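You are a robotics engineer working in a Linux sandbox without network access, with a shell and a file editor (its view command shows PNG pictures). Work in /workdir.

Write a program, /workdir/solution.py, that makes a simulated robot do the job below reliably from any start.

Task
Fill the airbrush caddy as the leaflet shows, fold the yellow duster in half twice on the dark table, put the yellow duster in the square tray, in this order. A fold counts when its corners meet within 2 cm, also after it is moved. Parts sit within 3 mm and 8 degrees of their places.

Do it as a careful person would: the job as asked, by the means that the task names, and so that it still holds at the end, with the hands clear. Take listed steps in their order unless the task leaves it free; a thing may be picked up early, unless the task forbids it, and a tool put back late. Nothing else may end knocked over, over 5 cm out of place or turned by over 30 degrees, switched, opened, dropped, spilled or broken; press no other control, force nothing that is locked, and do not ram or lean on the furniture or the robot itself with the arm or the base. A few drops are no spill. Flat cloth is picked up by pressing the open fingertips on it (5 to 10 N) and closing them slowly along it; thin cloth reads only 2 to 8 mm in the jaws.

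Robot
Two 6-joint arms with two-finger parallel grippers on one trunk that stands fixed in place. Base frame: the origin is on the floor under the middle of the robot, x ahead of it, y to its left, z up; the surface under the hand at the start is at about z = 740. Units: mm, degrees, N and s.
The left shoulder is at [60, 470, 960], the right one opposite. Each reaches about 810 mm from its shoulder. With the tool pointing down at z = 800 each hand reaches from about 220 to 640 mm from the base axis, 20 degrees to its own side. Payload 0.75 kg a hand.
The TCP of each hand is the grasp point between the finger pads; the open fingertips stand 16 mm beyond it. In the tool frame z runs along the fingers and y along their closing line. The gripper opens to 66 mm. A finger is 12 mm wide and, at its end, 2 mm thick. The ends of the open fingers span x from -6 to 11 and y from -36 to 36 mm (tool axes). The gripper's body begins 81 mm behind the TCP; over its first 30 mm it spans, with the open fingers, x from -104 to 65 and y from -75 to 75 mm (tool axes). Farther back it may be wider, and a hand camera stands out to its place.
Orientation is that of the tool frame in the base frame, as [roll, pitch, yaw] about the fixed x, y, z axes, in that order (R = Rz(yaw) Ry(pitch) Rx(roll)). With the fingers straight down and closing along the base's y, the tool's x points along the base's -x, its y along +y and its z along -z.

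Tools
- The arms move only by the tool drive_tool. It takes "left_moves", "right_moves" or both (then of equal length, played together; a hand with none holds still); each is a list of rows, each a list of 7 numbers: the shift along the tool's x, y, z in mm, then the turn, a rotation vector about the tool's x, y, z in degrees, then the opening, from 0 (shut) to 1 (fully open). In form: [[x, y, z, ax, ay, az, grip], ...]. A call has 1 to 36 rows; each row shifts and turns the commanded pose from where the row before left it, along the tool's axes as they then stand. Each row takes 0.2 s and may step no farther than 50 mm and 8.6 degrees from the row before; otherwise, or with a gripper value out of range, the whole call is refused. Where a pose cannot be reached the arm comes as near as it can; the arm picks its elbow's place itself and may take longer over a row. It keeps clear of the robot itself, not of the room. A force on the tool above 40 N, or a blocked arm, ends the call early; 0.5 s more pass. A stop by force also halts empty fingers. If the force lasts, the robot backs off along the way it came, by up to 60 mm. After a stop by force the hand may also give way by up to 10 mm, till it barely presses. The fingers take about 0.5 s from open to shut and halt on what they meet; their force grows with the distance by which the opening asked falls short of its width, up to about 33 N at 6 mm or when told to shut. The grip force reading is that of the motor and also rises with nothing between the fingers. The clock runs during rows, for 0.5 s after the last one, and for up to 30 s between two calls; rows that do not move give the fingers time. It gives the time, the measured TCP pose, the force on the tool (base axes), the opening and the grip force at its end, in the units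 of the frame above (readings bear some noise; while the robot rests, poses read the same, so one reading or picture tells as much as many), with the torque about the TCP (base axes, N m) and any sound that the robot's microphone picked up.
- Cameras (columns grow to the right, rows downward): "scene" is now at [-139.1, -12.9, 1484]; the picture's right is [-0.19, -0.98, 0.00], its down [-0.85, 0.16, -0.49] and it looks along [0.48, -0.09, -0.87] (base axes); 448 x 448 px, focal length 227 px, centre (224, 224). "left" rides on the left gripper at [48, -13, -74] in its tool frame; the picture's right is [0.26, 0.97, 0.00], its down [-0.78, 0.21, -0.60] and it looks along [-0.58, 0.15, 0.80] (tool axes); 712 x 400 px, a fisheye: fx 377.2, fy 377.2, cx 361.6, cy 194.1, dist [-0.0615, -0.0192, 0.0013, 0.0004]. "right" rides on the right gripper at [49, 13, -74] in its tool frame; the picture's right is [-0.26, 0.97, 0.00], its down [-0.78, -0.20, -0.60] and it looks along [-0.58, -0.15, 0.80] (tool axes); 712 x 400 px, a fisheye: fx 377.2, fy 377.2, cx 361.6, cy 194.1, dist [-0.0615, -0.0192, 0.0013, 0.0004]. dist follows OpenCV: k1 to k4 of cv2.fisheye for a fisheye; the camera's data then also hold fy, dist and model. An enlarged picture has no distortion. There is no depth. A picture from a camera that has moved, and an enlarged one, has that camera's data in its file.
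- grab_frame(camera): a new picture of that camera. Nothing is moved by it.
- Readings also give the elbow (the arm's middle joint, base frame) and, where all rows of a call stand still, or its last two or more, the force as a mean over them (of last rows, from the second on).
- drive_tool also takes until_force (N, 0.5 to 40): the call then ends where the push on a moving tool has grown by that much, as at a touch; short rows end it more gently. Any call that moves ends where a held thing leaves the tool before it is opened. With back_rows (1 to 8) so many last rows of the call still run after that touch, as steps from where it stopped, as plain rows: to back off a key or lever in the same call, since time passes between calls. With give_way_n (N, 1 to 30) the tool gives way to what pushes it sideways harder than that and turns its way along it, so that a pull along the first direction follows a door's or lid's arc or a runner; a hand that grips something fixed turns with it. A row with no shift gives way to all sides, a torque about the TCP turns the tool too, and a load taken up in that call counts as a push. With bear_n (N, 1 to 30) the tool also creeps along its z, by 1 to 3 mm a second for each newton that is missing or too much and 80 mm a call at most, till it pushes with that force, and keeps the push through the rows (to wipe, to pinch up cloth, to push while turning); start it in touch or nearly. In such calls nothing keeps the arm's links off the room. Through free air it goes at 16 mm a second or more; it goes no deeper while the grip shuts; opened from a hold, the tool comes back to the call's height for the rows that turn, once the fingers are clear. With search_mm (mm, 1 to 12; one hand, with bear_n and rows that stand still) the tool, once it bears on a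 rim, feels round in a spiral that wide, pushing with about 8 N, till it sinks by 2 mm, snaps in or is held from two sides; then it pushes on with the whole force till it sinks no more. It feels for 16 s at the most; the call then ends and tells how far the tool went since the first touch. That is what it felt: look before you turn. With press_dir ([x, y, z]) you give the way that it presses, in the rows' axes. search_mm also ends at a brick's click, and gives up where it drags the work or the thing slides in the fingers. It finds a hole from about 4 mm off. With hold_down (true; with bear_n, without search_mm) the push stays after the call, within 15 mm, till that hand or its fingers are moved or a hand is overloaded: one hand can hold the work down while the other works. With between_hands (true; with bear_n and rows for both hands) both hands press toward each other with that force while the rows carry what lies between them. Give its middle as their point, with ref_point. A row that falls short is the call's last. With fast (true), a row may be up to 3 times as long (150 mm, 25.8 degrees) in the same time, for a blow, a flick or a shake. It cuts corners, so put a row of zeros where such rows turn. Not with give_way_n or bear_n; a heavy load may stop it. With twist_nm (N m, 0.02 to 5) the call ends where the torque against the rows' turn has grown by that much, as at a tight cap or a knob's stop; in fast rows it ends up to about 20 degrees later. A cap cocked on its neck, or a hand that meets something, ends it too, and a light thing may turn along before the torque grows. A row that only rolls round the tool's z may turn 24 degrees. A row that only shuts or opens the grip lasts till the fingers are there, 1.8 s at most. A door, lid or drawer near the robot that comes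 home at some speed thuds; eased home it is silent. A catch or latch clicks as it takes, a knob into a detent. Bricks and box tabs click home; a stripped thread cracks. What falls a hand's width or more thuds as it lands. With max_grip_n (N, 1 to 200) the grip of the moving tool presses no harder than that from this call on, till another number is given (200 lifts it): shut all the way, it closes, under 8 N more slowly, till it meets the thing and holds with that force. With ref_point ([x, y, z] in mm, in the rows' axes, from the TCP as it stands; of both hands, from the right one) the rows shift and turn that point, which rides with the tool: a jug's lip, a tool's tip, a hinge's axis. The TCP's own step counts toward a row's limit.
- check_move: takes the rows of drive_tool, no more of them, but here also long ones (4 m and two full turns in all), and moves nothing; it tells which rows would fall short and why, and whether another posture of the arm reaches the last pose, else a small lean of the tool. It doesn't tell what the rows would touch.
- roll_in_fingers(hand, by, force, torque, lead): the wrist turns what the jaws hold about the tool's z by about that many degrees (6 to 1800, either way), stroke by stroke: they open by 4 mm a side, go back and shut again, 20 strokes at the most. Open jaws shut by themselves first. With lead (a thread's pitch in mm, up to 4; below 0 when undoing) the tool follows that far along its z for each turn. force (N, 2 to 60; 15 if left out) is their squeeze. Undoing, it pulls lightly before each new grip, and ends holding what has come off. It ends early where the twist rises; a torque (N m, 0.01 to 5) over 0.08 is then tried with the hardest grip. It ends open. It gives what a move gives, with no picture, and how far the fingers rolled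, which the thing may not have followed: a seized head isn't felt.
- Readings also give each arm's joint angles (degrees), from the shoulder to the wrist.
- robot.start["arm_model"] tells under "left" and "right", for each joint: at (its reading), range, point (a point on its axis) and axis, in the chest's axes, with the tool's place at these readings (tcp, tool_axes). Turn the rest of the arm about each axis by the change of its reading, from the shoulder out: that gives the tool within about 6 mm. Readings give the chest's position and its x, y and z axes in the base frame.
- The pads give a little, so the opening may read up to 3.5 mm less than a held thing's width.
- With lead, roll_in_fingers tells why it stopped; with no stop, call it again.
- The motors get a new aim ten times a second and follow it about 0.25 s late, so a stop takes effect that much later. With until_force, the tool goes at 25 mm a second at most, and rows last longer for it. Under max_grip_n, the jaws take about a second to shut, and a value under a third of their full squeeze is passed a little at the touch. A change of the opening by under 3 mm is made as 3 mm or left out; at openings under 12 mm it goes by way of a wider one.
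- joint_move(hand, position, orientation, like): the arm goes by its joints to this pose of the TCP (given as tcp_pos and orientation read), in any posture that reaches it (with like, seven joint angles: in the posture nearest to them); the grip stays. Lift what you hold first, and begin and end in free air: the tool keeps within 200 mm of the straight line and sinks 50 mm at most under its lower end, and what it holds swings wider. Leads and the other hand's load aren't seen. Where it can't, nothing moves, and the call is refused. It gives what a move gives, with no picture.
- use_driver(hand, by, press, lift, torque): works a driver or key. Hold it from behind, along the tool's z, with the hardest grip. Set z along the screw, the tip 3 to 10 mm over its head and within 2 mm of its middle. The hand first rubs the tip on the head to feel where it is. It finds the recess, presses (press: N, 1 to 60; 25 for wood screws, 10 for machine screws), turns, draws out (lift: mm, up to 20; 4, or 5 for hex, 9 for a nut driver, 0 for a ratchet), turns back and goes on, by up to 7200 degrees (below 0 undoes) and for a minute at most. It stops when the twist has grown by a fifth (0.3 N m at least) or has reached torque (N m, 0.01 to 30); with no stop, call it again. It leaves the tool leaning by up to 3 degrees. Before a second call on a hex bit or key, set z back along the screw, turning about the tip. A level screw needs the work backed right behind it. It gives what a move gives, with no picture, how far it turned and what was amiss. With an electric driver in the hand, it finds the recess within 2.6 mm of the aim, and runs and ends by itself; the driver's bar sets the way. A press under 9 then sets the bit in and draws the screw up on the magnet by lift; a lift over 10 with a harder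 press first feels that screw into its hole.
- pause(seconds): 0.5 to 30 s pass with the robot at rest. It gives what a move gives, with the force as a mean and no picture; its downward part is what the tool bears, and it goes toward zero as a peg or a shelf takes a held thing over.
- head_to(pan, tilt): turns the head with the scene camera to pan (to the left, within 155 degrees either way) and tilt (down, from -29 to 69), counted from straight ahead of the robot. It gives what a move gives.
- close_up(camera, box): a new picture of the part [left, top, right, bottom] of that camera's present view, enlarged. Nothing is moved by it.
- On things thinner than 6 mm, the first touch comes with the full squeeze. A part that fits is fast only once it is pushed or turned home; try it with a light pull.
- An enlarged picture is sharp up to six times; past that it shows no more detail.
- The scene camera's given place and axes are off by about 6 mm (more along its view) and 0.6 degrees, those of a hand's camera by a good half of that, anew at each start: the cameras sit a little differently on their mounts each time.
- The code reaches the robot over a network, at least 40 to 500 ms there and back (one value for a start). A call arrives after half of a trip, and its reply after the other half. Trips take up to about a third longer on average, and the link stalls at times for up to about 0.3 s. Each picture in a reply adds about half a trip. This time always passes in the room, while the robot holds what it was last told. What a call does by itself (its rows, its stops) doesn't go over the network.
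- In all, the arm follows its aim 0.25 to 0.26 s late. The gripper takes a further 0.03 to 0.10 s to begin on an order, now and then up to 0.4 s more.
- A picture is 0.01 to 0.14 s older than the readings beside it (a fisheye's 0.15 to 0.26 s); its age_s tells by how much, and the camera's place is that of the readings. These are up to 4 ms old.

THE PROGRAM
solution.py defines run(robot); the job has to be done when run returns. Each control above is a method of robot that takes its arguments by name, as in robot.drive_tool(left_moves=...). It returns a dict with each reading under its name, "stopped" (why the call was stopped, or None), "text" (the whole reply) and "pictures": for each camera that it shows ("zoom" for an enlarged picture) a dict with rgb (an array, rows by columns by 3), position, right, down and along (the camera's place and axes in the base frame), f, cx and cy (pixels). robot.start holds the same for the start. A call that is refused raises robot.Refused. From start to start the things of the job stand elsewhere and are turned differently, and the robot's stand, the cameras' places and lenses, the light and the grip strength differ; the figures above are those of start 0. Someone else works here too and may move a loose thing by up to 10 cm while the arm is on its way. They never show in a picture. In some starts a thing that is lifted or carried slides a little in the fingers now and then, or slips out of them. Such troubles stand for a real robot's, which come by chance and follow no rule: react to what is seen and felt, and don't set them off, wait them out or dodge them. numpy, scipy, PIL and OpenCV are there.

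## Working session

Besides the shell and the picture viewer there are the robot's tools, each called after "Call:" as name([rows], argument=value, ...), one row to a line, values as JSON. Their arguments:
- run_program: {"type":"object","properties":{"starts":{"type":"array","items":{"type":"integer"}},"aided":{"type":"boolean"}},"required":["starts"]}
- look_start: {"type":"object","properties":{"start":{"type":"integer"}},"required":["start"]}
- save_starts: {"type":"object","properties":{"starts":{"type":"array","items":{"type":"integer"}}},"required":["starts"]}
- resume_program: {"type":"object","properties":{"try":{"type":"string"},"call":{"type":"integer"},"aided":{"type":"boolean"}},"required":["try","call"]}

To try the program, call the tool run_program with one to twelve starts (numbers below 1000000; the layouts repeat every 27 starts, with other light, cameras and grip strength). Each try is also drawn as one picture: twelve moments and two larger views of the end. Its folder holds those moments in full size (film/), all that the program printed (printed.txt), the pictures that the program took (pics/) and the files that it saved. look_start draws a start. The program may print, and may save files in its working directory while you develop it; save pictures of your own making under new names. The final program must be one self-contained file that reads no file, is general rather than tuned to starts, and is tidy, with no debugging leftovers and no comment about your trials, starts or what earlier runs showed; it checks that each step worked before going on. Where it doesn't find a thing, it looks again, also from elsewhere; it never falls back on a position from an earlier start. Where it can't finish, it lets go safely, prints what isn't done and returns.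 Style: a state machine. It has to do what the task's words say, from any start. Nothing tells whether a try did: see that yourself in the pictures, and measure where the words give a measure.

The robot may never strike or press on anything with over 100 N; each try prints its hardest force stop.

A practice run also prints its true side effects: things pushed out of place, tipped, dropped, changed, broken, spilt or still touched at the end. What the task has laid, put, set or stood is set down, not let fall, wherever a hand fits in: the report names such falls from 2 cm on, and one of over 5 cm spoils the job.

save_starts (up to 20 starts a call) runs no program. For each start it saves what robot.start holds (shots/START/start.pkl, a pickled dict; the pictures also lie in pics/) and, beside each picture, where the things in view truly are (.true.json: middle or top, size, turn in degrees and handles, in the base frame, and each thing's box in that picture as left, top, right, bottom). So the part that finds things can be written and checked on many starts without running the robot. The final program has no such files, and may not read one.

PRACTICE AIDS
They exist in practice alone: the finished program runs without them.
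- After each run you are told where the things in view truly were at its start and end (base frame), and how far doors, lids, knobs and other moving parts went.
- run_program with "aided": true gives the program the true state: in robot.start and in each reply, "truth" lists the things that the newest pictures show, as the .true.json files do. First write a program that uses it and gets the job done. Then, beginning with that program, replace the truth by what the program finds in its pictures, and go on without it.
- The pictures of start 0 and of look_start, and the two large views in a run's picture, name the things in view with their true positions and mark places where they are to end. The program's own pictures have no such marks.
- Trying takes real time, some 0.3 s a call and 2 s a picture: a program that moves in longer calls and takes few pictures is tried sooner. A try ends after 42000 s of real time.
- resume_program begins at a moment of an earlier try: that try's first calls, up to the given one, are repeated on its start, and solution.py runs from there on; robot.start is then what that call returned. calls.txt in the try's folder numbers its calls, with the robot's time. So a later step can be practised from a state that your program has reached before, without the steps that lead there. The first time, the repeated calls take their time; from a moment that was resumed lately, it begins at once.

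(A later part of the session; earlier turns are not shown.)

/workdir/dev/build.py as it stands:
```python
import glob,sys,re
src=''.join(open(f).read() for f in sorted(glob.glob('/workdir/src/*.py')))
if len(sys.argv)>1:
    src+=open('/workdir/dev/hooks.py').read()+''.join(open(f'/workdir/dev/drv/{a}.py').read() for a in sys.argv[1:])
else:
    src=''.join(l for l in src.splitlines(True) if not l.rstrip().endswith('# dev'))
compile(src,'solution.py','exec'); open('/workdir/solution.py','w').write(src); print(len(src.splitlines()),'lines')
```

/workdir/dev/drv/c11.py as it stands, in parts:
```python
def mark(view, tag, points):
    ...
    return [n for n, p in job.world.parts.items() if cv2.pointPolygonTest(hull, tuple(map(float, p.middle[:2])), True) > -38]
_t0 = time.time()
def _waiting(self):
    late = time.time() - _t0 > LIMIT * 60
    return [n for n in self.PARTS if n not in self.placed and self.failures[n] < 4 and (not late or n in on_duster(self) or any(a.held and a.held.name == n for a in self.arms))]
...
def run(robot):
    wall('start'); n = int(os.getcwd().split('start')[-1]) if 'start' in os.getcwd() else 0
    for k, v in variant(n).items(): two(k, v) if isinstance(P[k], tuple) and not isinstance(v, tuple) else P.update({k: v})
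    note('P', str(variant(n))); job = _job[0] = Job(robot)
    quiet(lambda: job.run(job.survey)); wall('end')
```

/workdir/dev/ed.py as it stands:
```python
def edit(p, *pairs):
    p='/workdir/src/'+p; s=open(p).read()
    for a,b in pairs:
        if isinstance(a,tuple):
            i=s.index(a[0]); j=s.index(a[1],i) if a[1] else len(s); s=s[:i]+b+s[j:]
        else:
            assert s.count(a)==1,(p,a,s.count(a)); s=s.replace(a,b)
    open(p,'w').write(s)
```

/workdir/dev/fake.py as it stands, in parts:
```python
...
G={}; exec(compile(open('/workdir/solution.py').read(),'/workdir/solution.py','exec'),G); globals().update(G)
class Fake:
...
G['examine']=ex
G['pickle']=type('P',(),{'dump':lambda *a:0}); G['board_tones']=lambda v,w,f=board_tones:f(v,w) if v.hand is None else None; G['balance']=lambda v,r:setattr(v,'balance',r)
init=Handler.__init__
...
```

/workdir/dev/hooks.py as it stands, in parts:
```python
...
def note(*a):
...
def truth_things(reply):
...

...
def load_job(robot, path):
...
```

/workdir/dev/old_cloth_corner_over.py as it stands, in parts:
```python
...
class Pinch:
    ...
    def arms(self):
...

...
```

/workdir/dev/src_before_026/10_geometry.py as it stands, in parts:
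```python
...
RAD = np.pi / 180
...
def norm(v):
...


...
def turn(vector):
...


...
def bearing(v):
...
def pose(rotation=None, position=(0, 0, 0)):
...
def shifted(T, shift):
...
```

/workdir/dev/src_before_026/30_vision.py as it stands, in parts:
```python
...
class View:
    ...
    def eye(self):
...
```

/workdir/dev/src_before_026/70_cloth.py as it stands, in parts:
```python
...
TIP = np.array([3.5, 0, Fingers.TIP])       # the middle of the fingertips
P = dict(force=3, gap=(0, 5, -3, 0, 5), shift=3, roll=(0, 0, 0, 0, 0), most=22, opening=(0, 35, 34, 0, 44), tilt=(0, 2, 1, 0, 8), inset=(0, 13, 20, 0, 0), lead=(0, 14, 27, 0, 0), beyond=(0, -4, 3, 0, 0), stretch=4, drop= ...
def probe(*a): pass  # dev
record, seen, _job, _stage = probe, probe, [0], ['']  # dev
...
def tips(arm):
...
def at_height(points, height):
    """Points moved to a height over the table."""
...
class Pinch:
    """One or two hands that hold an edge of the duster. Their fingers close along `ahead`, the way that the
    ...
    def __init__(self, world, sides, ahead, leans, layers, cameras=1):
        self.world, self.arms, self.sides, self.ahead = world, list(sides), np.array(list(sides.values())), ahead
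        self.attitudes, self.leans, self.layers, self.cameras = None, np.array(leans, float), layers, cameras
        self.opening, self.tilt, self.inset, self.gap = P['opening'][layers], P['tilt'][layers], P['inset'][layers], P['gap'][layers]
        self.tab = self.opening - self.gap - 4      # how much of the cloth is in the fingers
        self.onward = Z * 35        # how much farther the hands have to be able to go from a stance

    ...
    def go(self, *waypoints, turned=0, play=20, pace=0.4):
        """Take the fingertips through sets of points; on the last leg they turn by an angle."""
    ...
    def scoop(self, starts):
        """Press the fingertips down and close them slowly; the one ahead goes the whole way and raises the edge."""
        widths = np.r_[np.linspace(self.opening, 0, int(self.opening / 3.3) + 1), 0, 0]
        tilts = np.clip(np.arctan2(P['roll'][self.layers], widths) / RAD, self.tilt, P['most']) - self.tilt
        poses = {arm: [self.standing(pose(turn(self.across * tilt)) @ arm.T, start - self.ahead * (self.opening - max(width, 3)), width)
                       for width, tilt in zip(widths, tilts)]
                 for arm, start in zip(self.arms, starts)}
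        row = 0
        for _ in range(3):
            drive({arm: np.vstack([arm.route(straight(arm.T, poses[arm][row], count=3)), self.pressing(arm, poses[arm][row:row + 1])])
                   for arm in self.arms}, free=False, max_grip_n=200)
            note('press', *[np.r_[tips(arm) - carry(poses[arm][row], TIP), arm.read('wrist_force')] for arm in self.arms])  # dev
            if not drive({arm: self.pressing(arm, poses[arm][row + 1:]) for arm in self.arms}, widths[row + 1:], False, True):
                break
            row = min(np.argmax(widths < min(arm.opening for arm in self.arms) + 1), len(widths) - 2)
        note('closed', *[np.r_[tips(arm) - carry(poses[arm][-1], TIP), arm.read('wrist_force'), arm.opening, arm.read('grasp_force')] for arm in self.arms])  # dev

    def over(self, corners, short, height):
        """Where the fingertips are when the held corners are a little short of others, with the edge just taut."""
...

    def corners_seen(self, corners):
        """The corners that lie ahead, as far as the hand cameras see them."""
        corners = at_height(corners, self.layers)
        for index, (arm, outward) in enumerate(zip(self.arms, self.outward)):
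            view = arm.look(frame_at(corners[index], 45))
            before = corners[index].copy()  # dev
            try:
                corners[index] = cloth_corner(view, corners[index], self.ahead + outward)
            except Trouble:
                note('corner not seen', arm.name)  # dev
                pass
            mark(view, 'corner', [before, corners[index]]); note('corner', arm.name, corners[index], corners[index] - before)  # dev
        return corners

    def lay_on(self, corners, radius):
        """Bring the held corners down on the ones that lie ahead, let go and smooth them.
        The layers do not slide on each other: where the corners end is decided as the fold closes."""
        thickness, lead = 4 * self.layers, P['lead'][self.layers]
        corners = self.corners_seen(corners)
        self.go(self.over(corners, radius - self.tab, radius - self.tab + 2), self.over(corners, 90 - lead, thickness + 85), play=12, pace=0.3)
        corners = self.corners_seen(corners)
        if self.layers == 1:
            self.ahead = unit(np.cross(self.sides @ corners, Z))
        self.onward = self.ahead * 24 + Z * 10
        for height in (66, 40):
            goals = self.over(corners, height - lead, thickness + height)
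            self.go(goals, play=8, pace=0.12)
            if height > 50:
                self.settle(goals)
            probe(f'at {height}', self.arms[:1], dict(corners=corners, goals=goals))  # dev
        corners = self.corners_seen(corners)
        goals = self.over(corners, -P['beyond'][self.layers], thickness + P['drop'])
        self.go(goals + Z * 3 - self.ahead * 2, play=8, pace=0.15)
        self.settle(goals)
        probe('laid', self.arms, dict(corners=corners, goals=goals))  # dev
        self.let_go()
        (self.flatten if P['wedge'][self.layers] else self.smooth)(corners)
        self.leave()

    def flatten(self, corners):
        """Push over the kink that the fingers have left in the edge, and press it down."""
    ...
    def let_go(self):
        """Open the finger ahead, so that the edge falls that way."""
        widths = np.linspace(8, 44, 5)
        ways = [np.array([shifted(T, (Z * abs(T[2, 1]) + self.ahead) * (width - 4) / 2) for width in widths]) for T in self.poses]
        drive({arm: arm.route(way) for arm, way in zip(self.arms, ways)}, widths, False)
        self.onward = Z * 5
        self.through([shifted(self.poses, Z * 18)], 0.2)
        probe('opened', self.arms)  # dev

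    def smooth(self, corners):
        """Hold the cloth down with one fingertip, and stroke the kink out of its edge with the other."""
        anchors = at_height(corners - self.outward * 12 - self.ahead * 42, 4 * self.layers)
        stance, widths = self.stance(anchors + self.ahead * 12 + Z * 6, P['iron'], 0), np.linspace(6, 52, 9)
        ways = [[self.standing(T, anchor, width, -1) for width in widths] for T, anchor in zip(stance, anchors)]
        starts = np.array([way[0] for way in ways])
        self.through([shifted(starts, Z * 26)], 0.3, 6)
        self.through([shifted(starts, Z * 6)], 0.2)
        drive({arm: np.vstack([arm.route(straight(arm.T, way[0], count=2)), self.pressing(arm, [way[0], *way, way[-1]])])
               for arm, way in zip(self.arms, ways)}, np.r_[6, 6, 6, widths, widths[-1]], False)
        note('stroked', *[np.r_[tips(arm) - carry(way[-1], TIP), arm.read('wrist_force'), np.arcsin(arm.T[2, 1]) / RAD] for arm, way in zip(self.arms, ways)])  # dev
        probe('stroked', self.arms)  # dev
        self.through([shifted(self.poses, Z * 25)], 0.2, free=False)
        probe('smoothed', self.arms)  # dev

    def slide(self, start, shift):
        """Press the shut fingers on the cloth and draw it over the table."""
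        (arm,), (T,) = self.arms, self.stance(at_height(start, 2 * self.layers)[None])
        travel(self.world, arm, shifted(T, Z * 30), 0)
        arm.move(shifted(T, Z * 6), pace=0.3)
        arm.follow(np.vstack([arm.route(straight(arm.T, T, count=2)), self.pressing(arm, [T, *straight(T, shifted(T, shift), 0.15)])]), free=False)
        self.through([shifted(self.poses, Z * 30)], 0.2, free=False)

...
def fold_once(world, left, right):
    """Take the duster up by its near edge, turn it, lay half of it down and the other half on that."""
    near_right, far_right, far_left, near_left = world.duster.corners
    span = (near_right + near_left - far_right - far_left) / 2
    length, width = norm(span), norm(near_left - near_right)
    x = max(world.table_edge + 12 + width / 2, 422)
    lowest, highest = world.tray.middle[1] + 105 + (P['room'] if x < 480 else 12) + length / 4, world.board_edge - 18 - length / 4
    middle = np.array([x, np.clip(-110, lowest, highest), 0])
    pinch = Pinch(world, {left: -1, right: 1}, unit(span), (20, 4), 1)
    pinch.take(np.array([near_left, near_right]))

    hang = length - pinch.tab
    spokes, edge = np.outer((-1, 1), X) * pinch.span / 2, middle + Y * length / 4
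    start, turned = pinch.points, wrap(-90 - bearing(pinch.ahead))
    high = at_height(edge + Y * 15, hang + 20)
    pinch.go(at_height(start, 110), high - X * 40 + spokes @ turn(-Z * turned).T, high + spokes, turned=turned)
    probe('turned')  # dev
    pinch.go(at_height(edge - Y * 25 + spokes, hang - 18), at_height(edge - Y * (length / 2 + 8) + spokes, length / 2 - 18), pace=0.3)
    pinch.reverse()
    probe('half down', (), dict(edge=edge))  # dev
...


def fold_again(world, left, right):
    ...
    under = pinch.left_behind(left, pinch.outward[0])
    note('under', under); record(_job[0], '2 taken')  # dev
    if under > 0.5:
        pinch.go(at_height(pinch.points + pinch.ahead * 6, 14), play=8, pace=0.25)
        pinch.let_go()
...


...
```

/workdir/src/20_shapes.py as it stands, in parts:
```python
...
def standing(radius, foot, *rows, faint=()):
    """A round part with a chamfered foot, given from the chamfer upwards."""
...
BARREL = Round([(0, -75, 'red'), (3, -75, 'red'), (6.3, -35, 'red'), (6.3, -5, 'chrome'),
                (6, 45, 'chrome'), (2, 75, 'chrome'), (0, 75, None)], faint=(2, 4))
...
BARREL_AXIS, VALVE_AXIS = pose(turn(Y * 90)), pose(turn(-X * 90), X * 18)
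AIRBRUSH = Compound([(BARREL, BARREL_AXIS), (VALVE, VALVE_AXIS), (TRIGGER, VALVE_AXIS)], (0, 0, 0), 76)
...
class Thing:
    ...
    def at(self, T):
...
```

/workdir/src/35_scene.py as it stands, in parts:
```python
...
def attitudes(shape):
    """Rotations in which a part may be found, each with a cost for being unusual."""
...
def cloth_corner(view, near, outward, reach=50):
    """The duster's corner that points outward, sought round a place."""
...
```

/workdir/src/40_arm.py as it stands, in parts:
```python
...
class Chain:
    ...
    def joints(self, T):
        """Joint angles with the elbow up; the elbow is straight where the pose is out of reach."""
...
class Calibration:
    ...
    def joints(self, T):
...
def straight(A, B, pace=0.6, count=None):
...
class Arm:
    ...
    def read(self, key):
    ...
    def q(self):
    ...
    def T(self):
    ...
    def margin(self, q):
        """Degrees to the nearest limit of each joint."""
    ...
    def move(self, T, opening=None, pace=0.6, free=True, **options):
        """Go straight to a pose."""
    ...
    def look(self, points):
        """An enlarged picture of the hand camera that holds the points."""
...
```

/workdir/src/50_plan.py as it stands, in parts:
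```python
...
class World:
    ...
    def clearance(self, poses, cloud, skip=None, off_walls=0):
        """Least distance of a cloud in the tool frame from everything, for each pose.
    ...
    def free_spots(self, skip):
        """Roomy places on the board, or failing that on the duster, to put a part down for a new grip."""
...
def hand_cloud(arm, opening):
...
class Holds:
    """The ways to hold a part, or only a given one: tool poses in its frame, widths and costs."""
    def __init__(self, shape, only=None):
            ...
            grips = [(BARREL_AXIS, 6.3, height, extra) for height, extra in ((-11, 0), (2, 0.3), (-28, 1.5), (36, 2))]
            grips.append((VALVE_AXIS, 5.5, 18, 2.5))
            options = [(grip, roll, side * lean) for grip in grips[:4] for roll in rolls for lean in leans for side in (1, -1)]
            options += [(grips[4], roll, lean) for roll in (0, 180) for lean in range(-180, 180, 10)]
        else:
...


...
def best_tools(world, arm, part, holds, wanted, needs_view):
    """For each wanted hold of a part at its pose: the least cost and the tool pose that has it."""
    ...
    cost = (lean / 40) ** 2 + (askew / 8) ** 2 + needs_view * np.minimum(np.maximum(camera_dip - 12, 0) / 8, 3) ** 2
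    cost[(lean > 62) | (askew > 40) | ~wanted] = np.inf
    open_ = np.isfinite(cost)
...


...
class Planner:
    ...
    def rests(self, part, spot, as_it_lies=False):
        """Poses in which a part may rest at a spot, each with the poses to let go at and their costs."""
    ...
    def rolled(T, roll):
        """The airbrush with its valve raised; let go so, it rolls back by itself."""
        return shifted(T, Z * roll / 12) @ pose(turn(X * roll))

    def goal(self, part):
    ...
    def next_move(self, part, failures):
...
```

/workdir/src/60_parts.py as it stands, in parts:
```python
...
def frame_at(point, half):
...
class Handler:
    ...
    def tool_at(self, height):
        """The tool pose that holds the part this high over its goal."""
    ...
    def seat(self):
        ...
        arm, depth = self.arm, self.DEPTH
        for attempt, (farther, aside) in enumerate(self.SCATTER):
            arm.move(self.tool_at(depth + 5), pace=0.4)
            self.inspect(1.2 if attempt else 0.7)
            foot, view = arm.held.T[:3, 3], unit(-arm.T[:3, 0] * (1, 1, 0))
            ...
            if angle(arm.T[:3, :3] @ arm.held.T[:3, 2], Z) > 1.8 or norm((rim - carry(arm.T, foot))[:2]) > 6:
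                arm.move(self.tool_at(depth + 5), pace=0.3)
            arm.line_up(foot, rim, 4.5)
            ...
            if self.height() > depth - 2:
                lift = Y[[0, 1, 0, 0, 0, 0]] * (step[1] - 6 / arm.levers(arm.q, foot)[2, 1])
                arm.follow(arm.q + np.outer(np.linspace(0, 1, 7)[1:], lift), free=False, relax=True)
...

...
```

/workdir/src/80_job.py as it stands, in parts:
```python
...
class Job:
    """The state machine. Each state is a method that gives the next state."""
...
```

```bash
cd /workdir/dev; python - <<'E'
from ed import edit
edit('60_parts.py',("Y[[0, 1, 0, 0, 0, 0]] *","np.eye(6)[1] *"))
edit('70_cloth.py',
(("P = dict(","def probe("),"P = dict(force=3, gap=(0, 5, 5, 0, 5), shift=0.5, rise=((0, 0), (1.2, 0), (3, 6), (0, 0), (6, 0)), most=28, opening=(0, 35, 37, 0, 44), inset=(0, 13, 18, 0, 0), lead=(0, 14, 27, 0, 0), beyond=(0, -4, 3, 0, 0), stretch=4, drop=9, push=0, room=36, tow=42, cameras=1, stow=1)  # dev\ndef judged(under): return under  # dev\n"),
("""        self.opening, self.tilt, self.inset, self.gap = P['opening'][layers], P['tilt'][layers], P['inset'][layers], P['gap'][layers]
""","""        self.opening, self.rise, self.inset, self.gap = P['opening'][layers], P['rise'][layers], P['inset'][layers], P['gap'][layers]
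        self.tilt = np.arctan2(self.rise[0], self.opening) / RAD
"""),
("        tilts = np.clip(np.arctan2(P['roll'][self.layers], widths) / RAD, self.tilt, P['most']) - self.tilt\n",
 "        rises = np.interp(widths, (12, self.opening), self.rise[::-1])\n        tilts = np.clip(np.arctan2(rises, widths) / RAD, self.tilt, P['most'] if self.rise[1] else self.tilt) - self.tilt\n"),
(("    def corners_seen(","    def lay_on("),'''    def corners_seen(self, corners, within):
        """The corners that lie ahead, as far as the hand cameras see them near to where they were thought to be."""
        corners = at_height(corners, self.layers)
        for index, (arm, outward) in enumerate(zip(self.arms, self.outward)):
            view = arm.look(frame_at(corners[index], 45))
            before = corners[index].copy()  # dev
            with suppress(Trouble):
                corner = cloth_corner(view, corners[index], self.ahead + outward)
                if norm(corner - corners[index]) < within:
                    corners[index] = corner
            mark(view, 'corner', [before, corners[index]]); note('corner', arm.name, corners[index], corners[index] - before)  # dev
        return corners

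'''),
("""        corners = self.corners_seen(corners)
        self.go(self.over(corners, radius""","""        corners = self.corners_seen(corners, 60)
        self.go(self.over(corners, radius"""),
("""        corners = self.corners_seen(corners)
        if self.layers == 1:""","""        corners = self.corners_seen(corners, 40)
        if self.layers == 1:"""),
("""        corners = self.corners_seen(corners)
        goals = self.over(corners, -P['beyond'][self.layers], thickness + P['drop'])
""","""        corners = self.corners_seen(corners, 8)
        higher = P['drop'] - 9 + 0.4 * np.maximum(-self.attitudes[:, 1:], 0)
        goals = self.over(corners, -P['beyond'][self.layers], thickness + 9) + higher * (Z - 0.25 * self.ahead)
"""),
("        (self.flatten if P['wedge'][self.layers] else self.smooth)(corners)\n","        self.flatten(corners)\n"),
(("    def smooth(self","    def slide("),""),
("""(Z * abs(T[2, 1]) + self.ahead) * (width - 4) / 2) for width in widths]) for T in self.poses]""",
 """(Z * abs(T[2, 1]) + self.ahead) * (width - 4) / 2 + self.ahead * P['push'] * max(width - 17, 0) / 27)
                          for width in widths]) for T in self.poses]"""),
("""    high = at_height(edge + Y * 15, hang + 20)
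""","""    high = at_height(edge + Y * np.clip(world.board_edge - edge[1], 15, 45), hang + 17)
"""),
("""    pinch.go(at_height(edge - Y * 25 + spokes, hang - 18), at_height(edge - Y * (length / 2 + 8) + spokes, length / 2 - 18), pace=0.3)
""","""    pinch.go(at_height(edge - Y * 35 + spokes, hang - 15), at_height(edge - Y * (length / 2 + 8) + spokes, length / 2 - 18), pace=0.3)
"""),
("""    note('under', under); record(_job[0], '2 taken')  # dev
""","""    note('under', under); probe('taken'); probe('taken', pinch.arms); under = judged(under)  # dev
"""))
E
cat > drv/v.py <<'E'
LIMIT = 0
def variant(n):
    g = n // 27
    return dict(rise=((0, 0), (1.2, 0), [(3, 4.5), (3, 6.5), (4, 6), (2, 5)][g % 4], (0, 0), (6, 0)), push=[0, 10][g // 4 % 2], drop=[9, 14][g // 8 % 2], stow=0)
def limit(n): return 58 if n >= 3000 else 0
E
python - <<'E'
p='drv/c11.py'; s=open(p).read()
s=s.replace("    late = time.time() - _t0 > LIMIT * 60","    late = time.time() - _t0 > _n[1] * 60")
s=s.replace("_t0 = time.time()\n","_t0 = time.time(); _n = [0, 0]\n")
s=s.replace("    note('P', str","    _n[:] = n, limit(n)\n    if n >= 3000: Job.see_duster = lambda self: self.finish\n    if not P['stow']: Job.stow = lambda self: self.finish\n    note('P', str")
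s+='''
def judged(under):
    job = _job[0]; t = truth_things(_last[0]).get('yellow duster')
    if not t: return under
    c = np.array(t['own_corners']); low = np.sort(c[:, 2])[-2] - tips(job.arms[0])[2]; note('JUDGED', under, low)
    return float(low < -16)
'''
s=s.replace("def _waiting(self):","Job.review0 = Job.review\nJob.review = lambda self: self.review0() if _n[1] else self.see_duster\ndef _waiting(self):")
open(p,'w').write(s)
E
python build.py util c11 v; sed -i 's/^G\[.examine.\]=ex/G["examine"]=ex; G["limit"]=lambda n:999; Job.see_duster=lambda s:s.finish/' fake.py; (timeout 500 python fake.py 005_start6; grep -E "TROUBLE|CRASH|PLAN" /tmp/fake/notes.txt | cut -c1-100 | head -30;  grep -A12 "PLAN moist" /tmp/fake/notes.txt | cut -c1-150 | head -5; grep -B4 -A3 "over hole" /tmp/fake/notes.txt | head -16|cut -c1-150)
```

```text
2887 lines
005_start6 sim 456 pics 81 cpu 55
[18 29s] PLAN airbrush left True 1.99 12.6 [ 0.04  0.   -1.  ] [514.26 288.05 769.  ] [ 20.89  11.16
[35 66s] PLAN moisture trap left False 11.11 21.0 [-0.06 -0.7  -0.71] [419.48 188.49 750.  ] [-24.15
[51 102s] PLAN moisture trap left True 0.43 21.0 [ 0.11 -0.09 -0.99] [555.26 302.77 759.  ] [ 37.95 
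[67 130s] PLAN small colour cup left True 0.92 17.0 [ 0.   -0.01 -1.  ] [555.53 342.77 759.  ] [  9.
[83 156s] PLAN large colour cup left True 0.5 26.0 [-0.  0. -1.] [555.82 385.77 759.  ] [ 52.17  30.
[99 185s] PLAN needle oil bottle left True 0.93 16.9 [ 0.12 -0.26 -0.96] [554.46 185.78 759.  ] [ 53
[115 213s] PLAN nozzle pot left True 0.1 19.0 [ 0.02 -0.   -1.  ] [554.73 225.78 759.  ] [51.52 49.3
[131 238s] PLAN brass hose coupler left True 0.04 14.0 [ 0.03 -0.01 -1.  ] [554.99 263.77 759.  ] [ 
[147 264s] PLAN cleaner bottle left True 0.02 30.0 [ 0.01  0.   -1.  ] [601.59 381.46 759.  ] [ 22.9
[163 290s] PLAN green paint bottle left True 0.91 24.0 [ 0.19 -0.2  -0.96] [600.29 189.47 759.  ] [ 
[179 318s] PLAN blue paint bottle left True 0.1 24.0 [ 0.1  -0.1  -0.99] [600.61 236.46 759.  ] [ 42
[195 347s] PLAN yellow paint bottle left True 0.12 24.0 [ 0.16  0.02 -0.99] [600.93 283.46 759.  ] [
[212 378s] PLAN red paint bottle left True 10.12 24.0 [ 0.05 -0.47 -0.88] [601.25 330.46 759.  ] [ -
[35 66s] PLAN moisture trap left False 11.11 21.0 [-0.06 -0.7  -0.71] [419.48 188.49 750.  ] [-24.15  41.05 104.79  41.91  66.92  31.75] [  21.81   56
[37 72s]   merit 1.0 [1. 0. 0.] [ 5.25 -0.04  0.  ]
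[39 74s]   merit 1.0 [1. 0. 0.] [ 5.25 -0.04  0.  ]
[40 76s] at grasp 2.57 [ 0.01  0.   -1.  ]
[41 78s] closed 21.0 21.0 0.0
[59 119s] in hand [ 0. -0.  0. -0. -0. -0.] 1.0 21.0
[61 121s] in hand [-0.  0.  0. -0.  0. -0.] 1.0 21.0
[61 121s]   line 1.79 0.01 5.0 [ 0.3   0.5   0.    0.25  0.15 -0.35]
[62 122s]   line 0.02 0.02 5.2 [ 0.3   0.5   0.5   0.   -0.15 -0.  ]
[62 122s] over hole 0 0.02 0.0 5.2 0.44
[63 125s] entered 6.03 [ 2.09 -0.72 -6.03] [ 0.4  0.2 -0.3]
[64 126s] bottom -2.0 [-0.01 -0.04  2.  ] [ 0.4  0.2 -0.3]
[67 130s]   merit 1.0 [1. 0. 0.] [ 5.25 -0.04  0.  ]
--
[75 144s] in hand [ 0. -0.  0. -0.  0.  0.] 1.0 17.0
[77 146s] in hand [ 0.  0.  0.  0. -0.  0.] 1.0 17.0
[77 146s]   line 1.83 -0.03 5.0 [-0.3   0.5   0.    0.25  0.15  0.35]
[78 148s]   line 0.02 -0.04 4.99 [-0.3   0.5   0.5   0.    0.15 -0.  ]
[78 148s] over hole 0 0.02 -0.0 4.99 0.44
[79 150s] entered 6.03 [ 2.2  -0.53 -6.03] [ 0.4  0.2 -0.3]
[80 152s] bottom -2.0 [0.01 0.04 2.  ] [ 0.4  0.2 -0.3]
```

```bash
cd /workdir/dev; python - <<'E'
from ed import edit
edit('60_parts.py',("""        for attempt, (farther, aside) in enumerate(self.SCATTER):
            arm.move(self.tool_at(depth + 5), pace=0.4)
""","""        way = self.move.goal[:3, 3] - arm.chain.shoulder
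        arc = way * (1, 1, 0) * -4.5 * way[2] / norm(way[:2]) ** 2      # how far the shoulder's lift will draw the part in
        for attempt, (farther, aside) in enumerate(self.SCATTER):
            arm.move(shifted(self.tool_at(depth + 5), arc), pace=0.4)
"""),("                arm.move(self.tool_at(depth + 5), pace=0.3)","                arm.move(shifted(self.tool_at(depth + 5), arc), pace=0.3)"))
E
python build.py util c11 v; grep -n "no way" ../runs/023_start*/notes.txt | cut -c1-110 | awk '!s[$1 $NF]++' | head -8
cat > pl1.py <<'E'
from fake import *
import glob
for run,call,name in [a.split(':') for a in sys.argv[1:]]:
    js=sorted(int(f.split('/')[-1][:-4]) for f in glob.glob(f'/workdir/runs/{run}/jobs/*.pkl')); j=max(x for x in js if x<=int(call))
    job=load_job(Fake('005_start6'),f'/workdir/runs/{run}/jobs/{j}.pkl'); w=job.world; w.disproved=[]; n=[k for k in w.parts if name in k][0]
    for k in range(4):
        p=w.parts[n]; t=time.time()
        try: m=job.planner.next_move(p,0)
        except Trouble as e: print(run,e,p.middle,p.T[:3,2]); break
        print(run,n,p.middle,p.T[:3,2],'->',m.arm.name,m.final,round(m.cost,1),m.goal[:3,3],m.goal[:3,2],round(time.time()-t))
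        if m.final: break
        w.parts[n]=p.at(m.goal if n!='airbrush' or m.goal[2,2]<0 else pose(turn(Z*bearing(m.goal[:3,0])),(*m.goal[:2,3],756.3)))
E
(timeout 280 python dry8.py "" 5,6,8,10,0 2>&1 | tail -8 | cut -c1-220)
```

```text
2889 lines
../runs/023_start1083/notes.txt:173:[177 385s] TROUBLE fill no way to take the nozzle pot
../runs/023_start1083/notes.txt:297:[303 664s] TROUBLE fill no way to take the brass hose coupler
../runs/023_start1083/notes.txt:307:[314 689s] TROUBLE fill no way to take the brass hose coupler
../runs/023_start1259/notes.txt:21:[27 76s] TROUBLE fill no way to take the airbrush
../runs/023_start1294/notes.txt:18:[19 64s] TROUBLE fill no way to take the airbrush
../runs/023_start1294/notes.txt:29:[29 102s] TROUBLE fill no way to take the airbrush
../runs/023_start1294/notes.txt:40:[40 139s] TROUBLE fill no way to take the airbrush
../runs/023_start1294/notes.txt:50:[50 175s] TROUBLE fill no way to take the airbrush
0 (422, -174)  4 0
5 (522, -24)  4 0
6 (422, -24)  4 0
8 (522, 26)  4 0
10 (522, -124)  4 0
```

```bash
cd /workdir/dev; sed -i 's/; Job.see_duster=lambda s:s.finish//; s/^if __name__==.__main__.:/if __name__=="__main__":\n    Job.see_duster=lambda s:s.finish/' fake.py; (timeout 500 python pl1.py 023_start1083:303:coupler 023_start1294:28:airbrush 023_start1259:30:airbrush 023_start1083:177:pot 2>&1 | cut -c1-200) & (timeout 500 python dry8.py "G['judged']=lambda u:0" 5,6,8,10,0 2>&1 | tail -8 | cut -c1-250); wait
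```

```text
Traceback (most recent call last):
  File "/workdir/dev/pl1.py", line 5, in <module>
    job=load_job(Fake('005_start6'),f'/workdir/runs/{run}/jobs/{j}.pkl'); w=job.world; w.disproved=[]; n=[k for k in w.parts if name in k][0]
  File "/workdir/solution.py", line 2797, in load_job
    frozen, state = pickle.load(open(path, 'rb')); link = Link(robot); job = _thaw(frozen, link); _state.update(state)
                    ^^^^^^^^^^^
AttributeError: type object 'P' has no attribute 'load'
0 (422, -174) [-20,-4][-20,0,-16,-4] v[75,80,186,105,100,102,75,109] | FAIL a pose is out of reach fold_again2442 take20 take2292 scoop2321 pressing2306 | [0][0,0] vNone 176 4
5 (522, -24) [-16,-4][-24,4,-28,-12] v[76,80,226,110,132,119,81,136] | FAIL a pose is out of reach fold_again2442 take20 take2292 scoop2321 pressing2306 | [0][0,0] vNone 174 4
6 (422, -24) [-16,-4][-16,0,-16,-8] v[77,80,150,104,90,111,71,116] | FAIL a pose is out of reach fold_again2442 take20 take2292 scoop2321 pressing2306 | [0][0,0] vNone 172 4
8 (522, 26) [-16,-4][-20,4,-36,-20] v[76,79,148,97,90,126,67,139] | FAIL a pose is out of reach fold_again2442 take20 take2292 scoop2321 pressing2306 | [0][0,0] vNone 175 4
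10 (522, -124) [-20,-4][-24,4,-28,-12] v[75,80,206,110,132,119,81,136] | FAIL a pose is out of reach fold_again2442 take20 take2292 scoop2321 pressing2306 | [0][0,0] vNone 177 4
```

```bash
cd /workdir/dev; cat > /tmp/x.py <<'E'
G['judged']=lambda u:0
sc=Pinch.scoop
def scoop(s,starts):
    if s.layers==2:
        for arm,st in zip(s.arms,starts):
            for t in (0,12,24):
                T=s.standing(pose(turn(s.across*t))@arm.T,st-s.ahead*30,5); q=arm.calibration.joints(T); print(arm.name,t,st.round(),q.round(),arm.margin(q).min().round(1),s.world.clearance(shifted(T,Z*6)[None],hand_cloud(arm,10),off_walls=8).round())
    sc(s,starts)
Pinch.scoop=scoop
E
timeout 500 python dry8.py "$(cat /tmp/x.py)" 6,8 2>&1 | grep -v FAIL| cut -c1-150; sed -i "s/G\['pickle'\]=type('P',(),{'dump':lambda \*a:0})/G['pickle']=type('P',(),{'dump':lambda *a:0,'load':pickle.load})/" fake.py; timeout 400 python pl1.py 023_start1083:303:coupler 023_start1294:28:airbrush 023_start1259:30:airbrush 023_start1083:177:pot 2>&1 | cut -c1-200
```

```text
left 0 [287. -40. 740.] [ 59.  44.  90.  38.  21. -66.] 12.5 [17.]
left 12 [287. -40. 740.] [ 63.  42.  95.  13.   7. -44.] -0.8 [15.]
left 24 [287. -40. 740.] [  67.   42.   99. -103.   10.   69.] 1.8 [12.]
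right 0 [ 287. -138.  740.] [  44.   28.  123.   72.   18. -115.] 9.7 [18.]
right 12 [ 287. -138.  740.] [ 49.  27. 129. 137.  10. 179.] -7.2 [15.]
right 24 [ 287. -138.  740.] [  55.   28.  134. -168.   21.  125.] -8.4 [12.]
left 0 [362. -10. 740.] [ 49.  47.  83.  40.  28. -74.] 19.5 [17.]
left 12 [362. -10. 740.] [ 53.  44.  91.  37.  12. -76.] 4.4 [15.]
left 24 [362. -10. 740.] [  56.   44.   96. -123.    3.   80.] -4.9 [12.]
right 0 [ 362. -108.  740.] [ 40.  36. 105.  48.  25. -93.] 17.0 [18.]
right 12 [ 362. -108.  740.] [  43.   34.  112.   72.   10. -119.] 2.2 [15.]
right 24 [ 362. -108.  740.] [ 48.  34. 118. 178.  11. 132.] -18.4 [12.]
023_start1083 brass hose coupler [372.67 173.97 757.03] [ 0.87 -0.49  0.  ] -> left False 29.3 [409.08 246.08 756.99] [ 0.87 -0.49  0.  ] 4
023_start1083 brass hose coupler [422.16 238.73 757.03] [ 0.87 -0.49  0.  ] -> left True 21.3 [597.33 115.17 759.  ] [0. 0. 1.] 2
023_start1294 no way to take the airbrush [325.08 326.43 746.91] [ 0.02 -0.03 -1.  ]
023_start1259 no way to take the airbrush [365.68 491.79 748.36] [ 0.04  0.06 -1.  ]
023_start1083 no way to take the nozzle pot [593.83  75.95 780.64] [ 0.5  -0.87 -0.01]
```

```bash
cd /workdir/dev; python - <<'E'
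from ed import edit
edit('50_plan.py',
("        return shifted(T, Z * roll / 12) @ pose(turn(X * roll))\n","        trigger = 16 * np.sin(roll * RAD) + 4 * np.cos(roll * RAD)\n        return shifted(T, Z * max(trigger - BARREL.radius, 0)) @ pose(turn(X * roll))\n"),
("            grips.append((VALVE_AXIS, 5.5, 18, 2.5))\n","            grips.append((VALVE_AXIS, 5.5, 20, 2.5))\n"),
("for lean in range(-180, 180, 10)]","for lean in range(-180, 180, 4)]"),
("cost[(lean > 62) |","cost[(lean > 72) |"))
edit('70_cloth.py',
(("        rises = np.interp(widths","        row = 0"),'''        tilts = np.clip(np.arctan2(np.interp(widths, (12, self.opening), self.rise[::-1]), widths) / RAD, self.tilt, P['most']) - self.tilt
        poses = {}
        for arm, start in zip(self.arms, starts):
            # The hand tilts as it shuts, so that both fingertips stay down, as far as the wrist does not come straight.
            most = max(tilt for tilt in tilts if tilt == tilts[0] or arm.calibration.joints(pose(turn(self.across * tilt)) @ pose(arm.T[:3, :3]) + pose(np.zeros((3, 3)), arm.T[:3, 3]) * (1 - np.eye(4)))[4] > 13)
            poses[arm] = [self.standing(pose(turn(self.across * min(tilt, most))) @ arm.T, start - self.ahead * (self.opening - max(width, 3)), width)
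                          for width, tilt in zip(widths, tilts)]
'''))
edit('70_cloth.py',
(("            most = max(tilt for tilt","        row = 0"),'''            for most in np.linspace(tilts[-1], 0, 6):
                poses[arm] = [self.standing(pose(turn(self.across * min(tilt, most))) @ arm.T, start - self.ahead * (self.opening - max(width, 3)), width)
                              for width, tilt in zip(widths, tilts)]
                if arm.calibration.joints(np.array(poses[arm]))[:, 4].min() > 12:
                    break
            note('tilts', self.tilt, most, arm.calibration.joints(np.array(poses[arm]))[[0, -1]].round().ravel())  # dev
'''),
("self.tilt, P['most']) - self.tilt","self.tilt, max(P['most'], self.tilt)) - self.tilt"),
("        tilts = np.clip(np.arctan2(np.interp(widths, (12, self.opening), self.rise[::-1]), widths) / RAD,","        tilts = np.clip(np.arctan2(np.interp(widths, (12, self.opening), self.rise[::-1]), np.maximum(widths, 1)) / RAD,"),
("most=28","most=14"))
E
python build.py util c11 v;  (timeout 500 python pl1.py 023_start1294:28:airbrush 023_start1259:30:airbrush  2>&1 | cut -c1-200) & (timeout 500 python dry8.py "G['judged']=lambda u:0" 5,6,8,10,0 2>&1 | tail -8 | cut -c1-250; grep tilts /tmp/fake/notes.txt); wait
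```

```text
2895 lines
023_start1294 no way to take the airbrush [325.08 326.43 746.91] [ 0.02 -0.03 -1.  ]
023_start1259 no way to take the airbrush [365.68 491.79 748.36] [ 0.04  0.06 -1.  ]
0 (422, -174) [-20,-4][-20,0,-16,-4] v[75,80,186,105,100,102,75,109] | [-32,28][-32,-4,28,0] v[66,66,66,74,12,19,30,34] | [0][0,0] vNone 228 6
5 (522, -24) [-16,-4][-24,4,-28,-12] v[76,80,226,110,132,119,81,136] | [-36,24][-44,-12,20,0] v[66,66,61,81,6,33,6,43] | [0][0,0] vNone 228 6
6 (422, -24) [-16,-4][-16,0,-16,-8] v[77,80,150,104,90,111,71,116] | [-32,28][-32,0,28,0] v[66,66,65,74,12,19,30,34] | [0][0,0] vNone 224 6
8 (522, 26) [-16,-4][-20,4,-36,-20] v[76,79,148,97,90,126,67,139] | [-32,28][-36,-4,28,0] v[66,66,66,76,12,19,30,34] | [0][0,0] vNone 228 6
10 (522, -124) [-20,-4][-24,4,-28,-12] v[75,80,206,110,132,119,81,136] | [-36,24][-44,-12,20,0] v[66,66,61,81,6,33,6,43] | [0][0,0] vNone 231 6
[363 40s] tilts 1.96 0.0 [ 50.  51.  70.  17.  44. -53.  49.  53.  66.  17.  46. -53.]
[363 40s] tilts 1.96 0.0 [ 37.  33. 104.  -6.  44. -47.  36.  35. 101.  -6.  45. -48.]
[396 135s] tilts 4.64 9.36 [ 53.  51.  76.  42.  27. -72.  54.  51.  79.  38.  17. -74.]
[396 135s] tilts 4.64 9.36 [  37.   31.  114.   45.   23.  -94.   38.   31.  117.   56.   13. -108.]
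[425 202s] tilts 7.77 0.0 [34. 45. 79.  8. 51. 29. 36. 48. 76.  8. 52. 31.]
```

```bash
cd /workdir/dev; cat > pl2.py <<'E'
from fake import *
job=load_job(Fake('005_start6'),'/workdir/runs/023_start1294/jobs/28.pkl' if os.path.exists('/workdir/runs/023_start1294/jobs/28.pkl') else sorted(__import__('glob').glob('/workdir/runs/023_start1294/jobs/2?.pkl'))[0]); w=job.world; p=w.parts['airbrush']; pl=job.planner
H=Holds(AIRBRUSH); ev=np.ones(len(H.T),bool); valve=H.width==11
def ang(T): return np.round(np.degrees(np.arctan2(-T[:,1,2],-T[:,2,2])))
print(p.T[:3,0],p.T[:3,1],len(H.T),valve.sum())
sp=w.free_spots('airbrush'); print([(s.round(),c) for s,c in sp])
for arm in job.arms:
    c=best_tools(w,arm,p,H,ev,True)[0]; f=np.isfinite(c); print(arm.name,'pick valve',sorted(set(ang(H.T[f&valve]))),'barrel',f.sum())
    for spot,_ in sp[:3]:
        R=pl.rests(p,spot); A=pl.rests(p,spot,True); print('  rests',len(R),len(A))
        s=set(); s2=set()
        for rest,rel in R: c=best_tools(w,arm,p.at(rel[-1][0]),H,valve,False)[0]; s|=set(ang(H.T[np.isfinite(c)]))
        for rest,rel in A: c=best_tools(w,arm,p.at(rest),H,valve,True)[0]; s2|=set(ang(H.T[np.isfinite(c)]))
        print('   place',s and (min(s),max(s)),'repick',s2 and np.array(sorted(s2)))
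E
python pl2.py 2>&1 | sed 's/np.float64//g' | cut -c1-260
```

```text
[ 0.06 -1.    0.03] [-1.   -0.06 -0.02] 2748 170
[(array([381., 279., 750.]), 0), (array([481., 279., 750.]), 0), (array([401., 179., 750.]), 0), (array([381., 359., 750.]), 0), (array([501., 119., 750.]), 0), (array([ 394., -166.,  741.]), 3), (array([394., -76., 741.]), 3), (array([394.,  14., 741.]), 3), 
left pick valve [] barrel 58
  rests 1 1
   place ((90.0), (90.0)) repick set()
  rests 0 0
   place set() repick set()
  rests 0 2
   place set() repick set()
right pick valve [] barrel 0
  rests 1 1
   place set() repick set()
  rests 0 0
   place set() repick set()
  rests 0 2
   place set() repick set()
```

```bash
cd /workdir/dev; python - <<'E'
from ed import edit
edit('50_plan.py',
("            grips.append((VALVE_AXIS, 5.5, 20, 2.5))\n","            grips.append((shifted(VALVE_AXIS, -Z * 1.6), 5.5, 20, 2.5))      # to roll it over from its other side\n"),
("for roll in (0, 180) for lean in range(-180, 180, 4)]","for roll in (-90, 90) for lean in range(-180, 180, 4)]"))
E
python build.py util c11 v; python pl2.py 2>&1 | sed 's/np.float64//g' | cut -c1-260 | sed -n 3,9p;  timeout 500 python pl1.py 023_start1294:28:airbrush 023_start1259:30:airbrush  2>&1 | cut -c1-200
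```

```text
2895 lines
left pick valve [(-178.0), (-174.0), (-170.0), (-166.0), (-162.0), (-158.0), (-154.0), (-150.0), (-146.0), (-142.0), (150.0), (154.0), (158.0), (162.0), (166.0), (170.0), (174.0), (178.0)] barrel 84
  rests 1 1
   place ((10.0), (126.0)) repick [-178. -174. -170. -166. -162. -158. -154. -150. -146. -142.  122.  126.  130.  134.  138.  142.  146.  150.  154.  158.  162.  166.  170.  174.  178.]
  rests 0 0
   place set() repick set()
  rests 0 2
   place set() repick [-178. -174. -170. -166. -162. -158. -154. -150.  158.  162.  166.  170.  174.  178.]
023_start1294 airbrush [325.08 326.43 746.91] [ 0.02 -0.03 -1.  ] -> left False 31.0 [394.29 -76.16 748.21] [-0.01 -0.03 -1.  ] 12
023_start1294 airbrush [394.29 -76.16 748.21] [-0.01 -0.03 -1.  ] -> right False 25.9 [394.29  13.84 757.33] [-0.46  0.8   0.37] 11
023_start1294 airbrush [394.29  13.84 756.3 ] [0. 0. 1.] -> left True 1.7 [575.22 238.96 769.  ] [0. 0. 1.] 1
023_start1259 no way to take the airbrush [365.68 491.79 748.36] [ 0.04  0.06 -1.  ]
```

```bash
cd /workdir; ls; ls runs | tail -5; wc -l src/*.py solution.py; cat dev/drv/v.py; df -h /workdir | tail -1
```

```text
dev
pics
runs
shots
solution.py
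src
start0
023_start999
024_start1352
024_start1353
025_start1354
025_start1355
   117 src/10_geometry.py
   300 src/20_shapes.py
   340 src/30_vision.py
   370 src/35_scene.py
   386 src/40_arm.py
   322 src/50_plan.py
   294 src/60_parts.py
   354 src/70_cloth.py
   245 src/80_job.py
  2895 solution.py
  5623 total
LIMIT = 0
def variant(n):
    g = n // 27
    return dict(rise=((0, 0), (1.2, 0), [(3, 4.5), (3, 6.5), (4, 6), (2, 5)][g % 4], (0, 0), (6, 0)), push=[0, 10][g // 4 % 2], drop=[9, 14][g // 8 % 2], stow=0)
def limit(n): return 58 if n >= 3000 else 0
/dev/vda        252G   20G   63G  24% /
```

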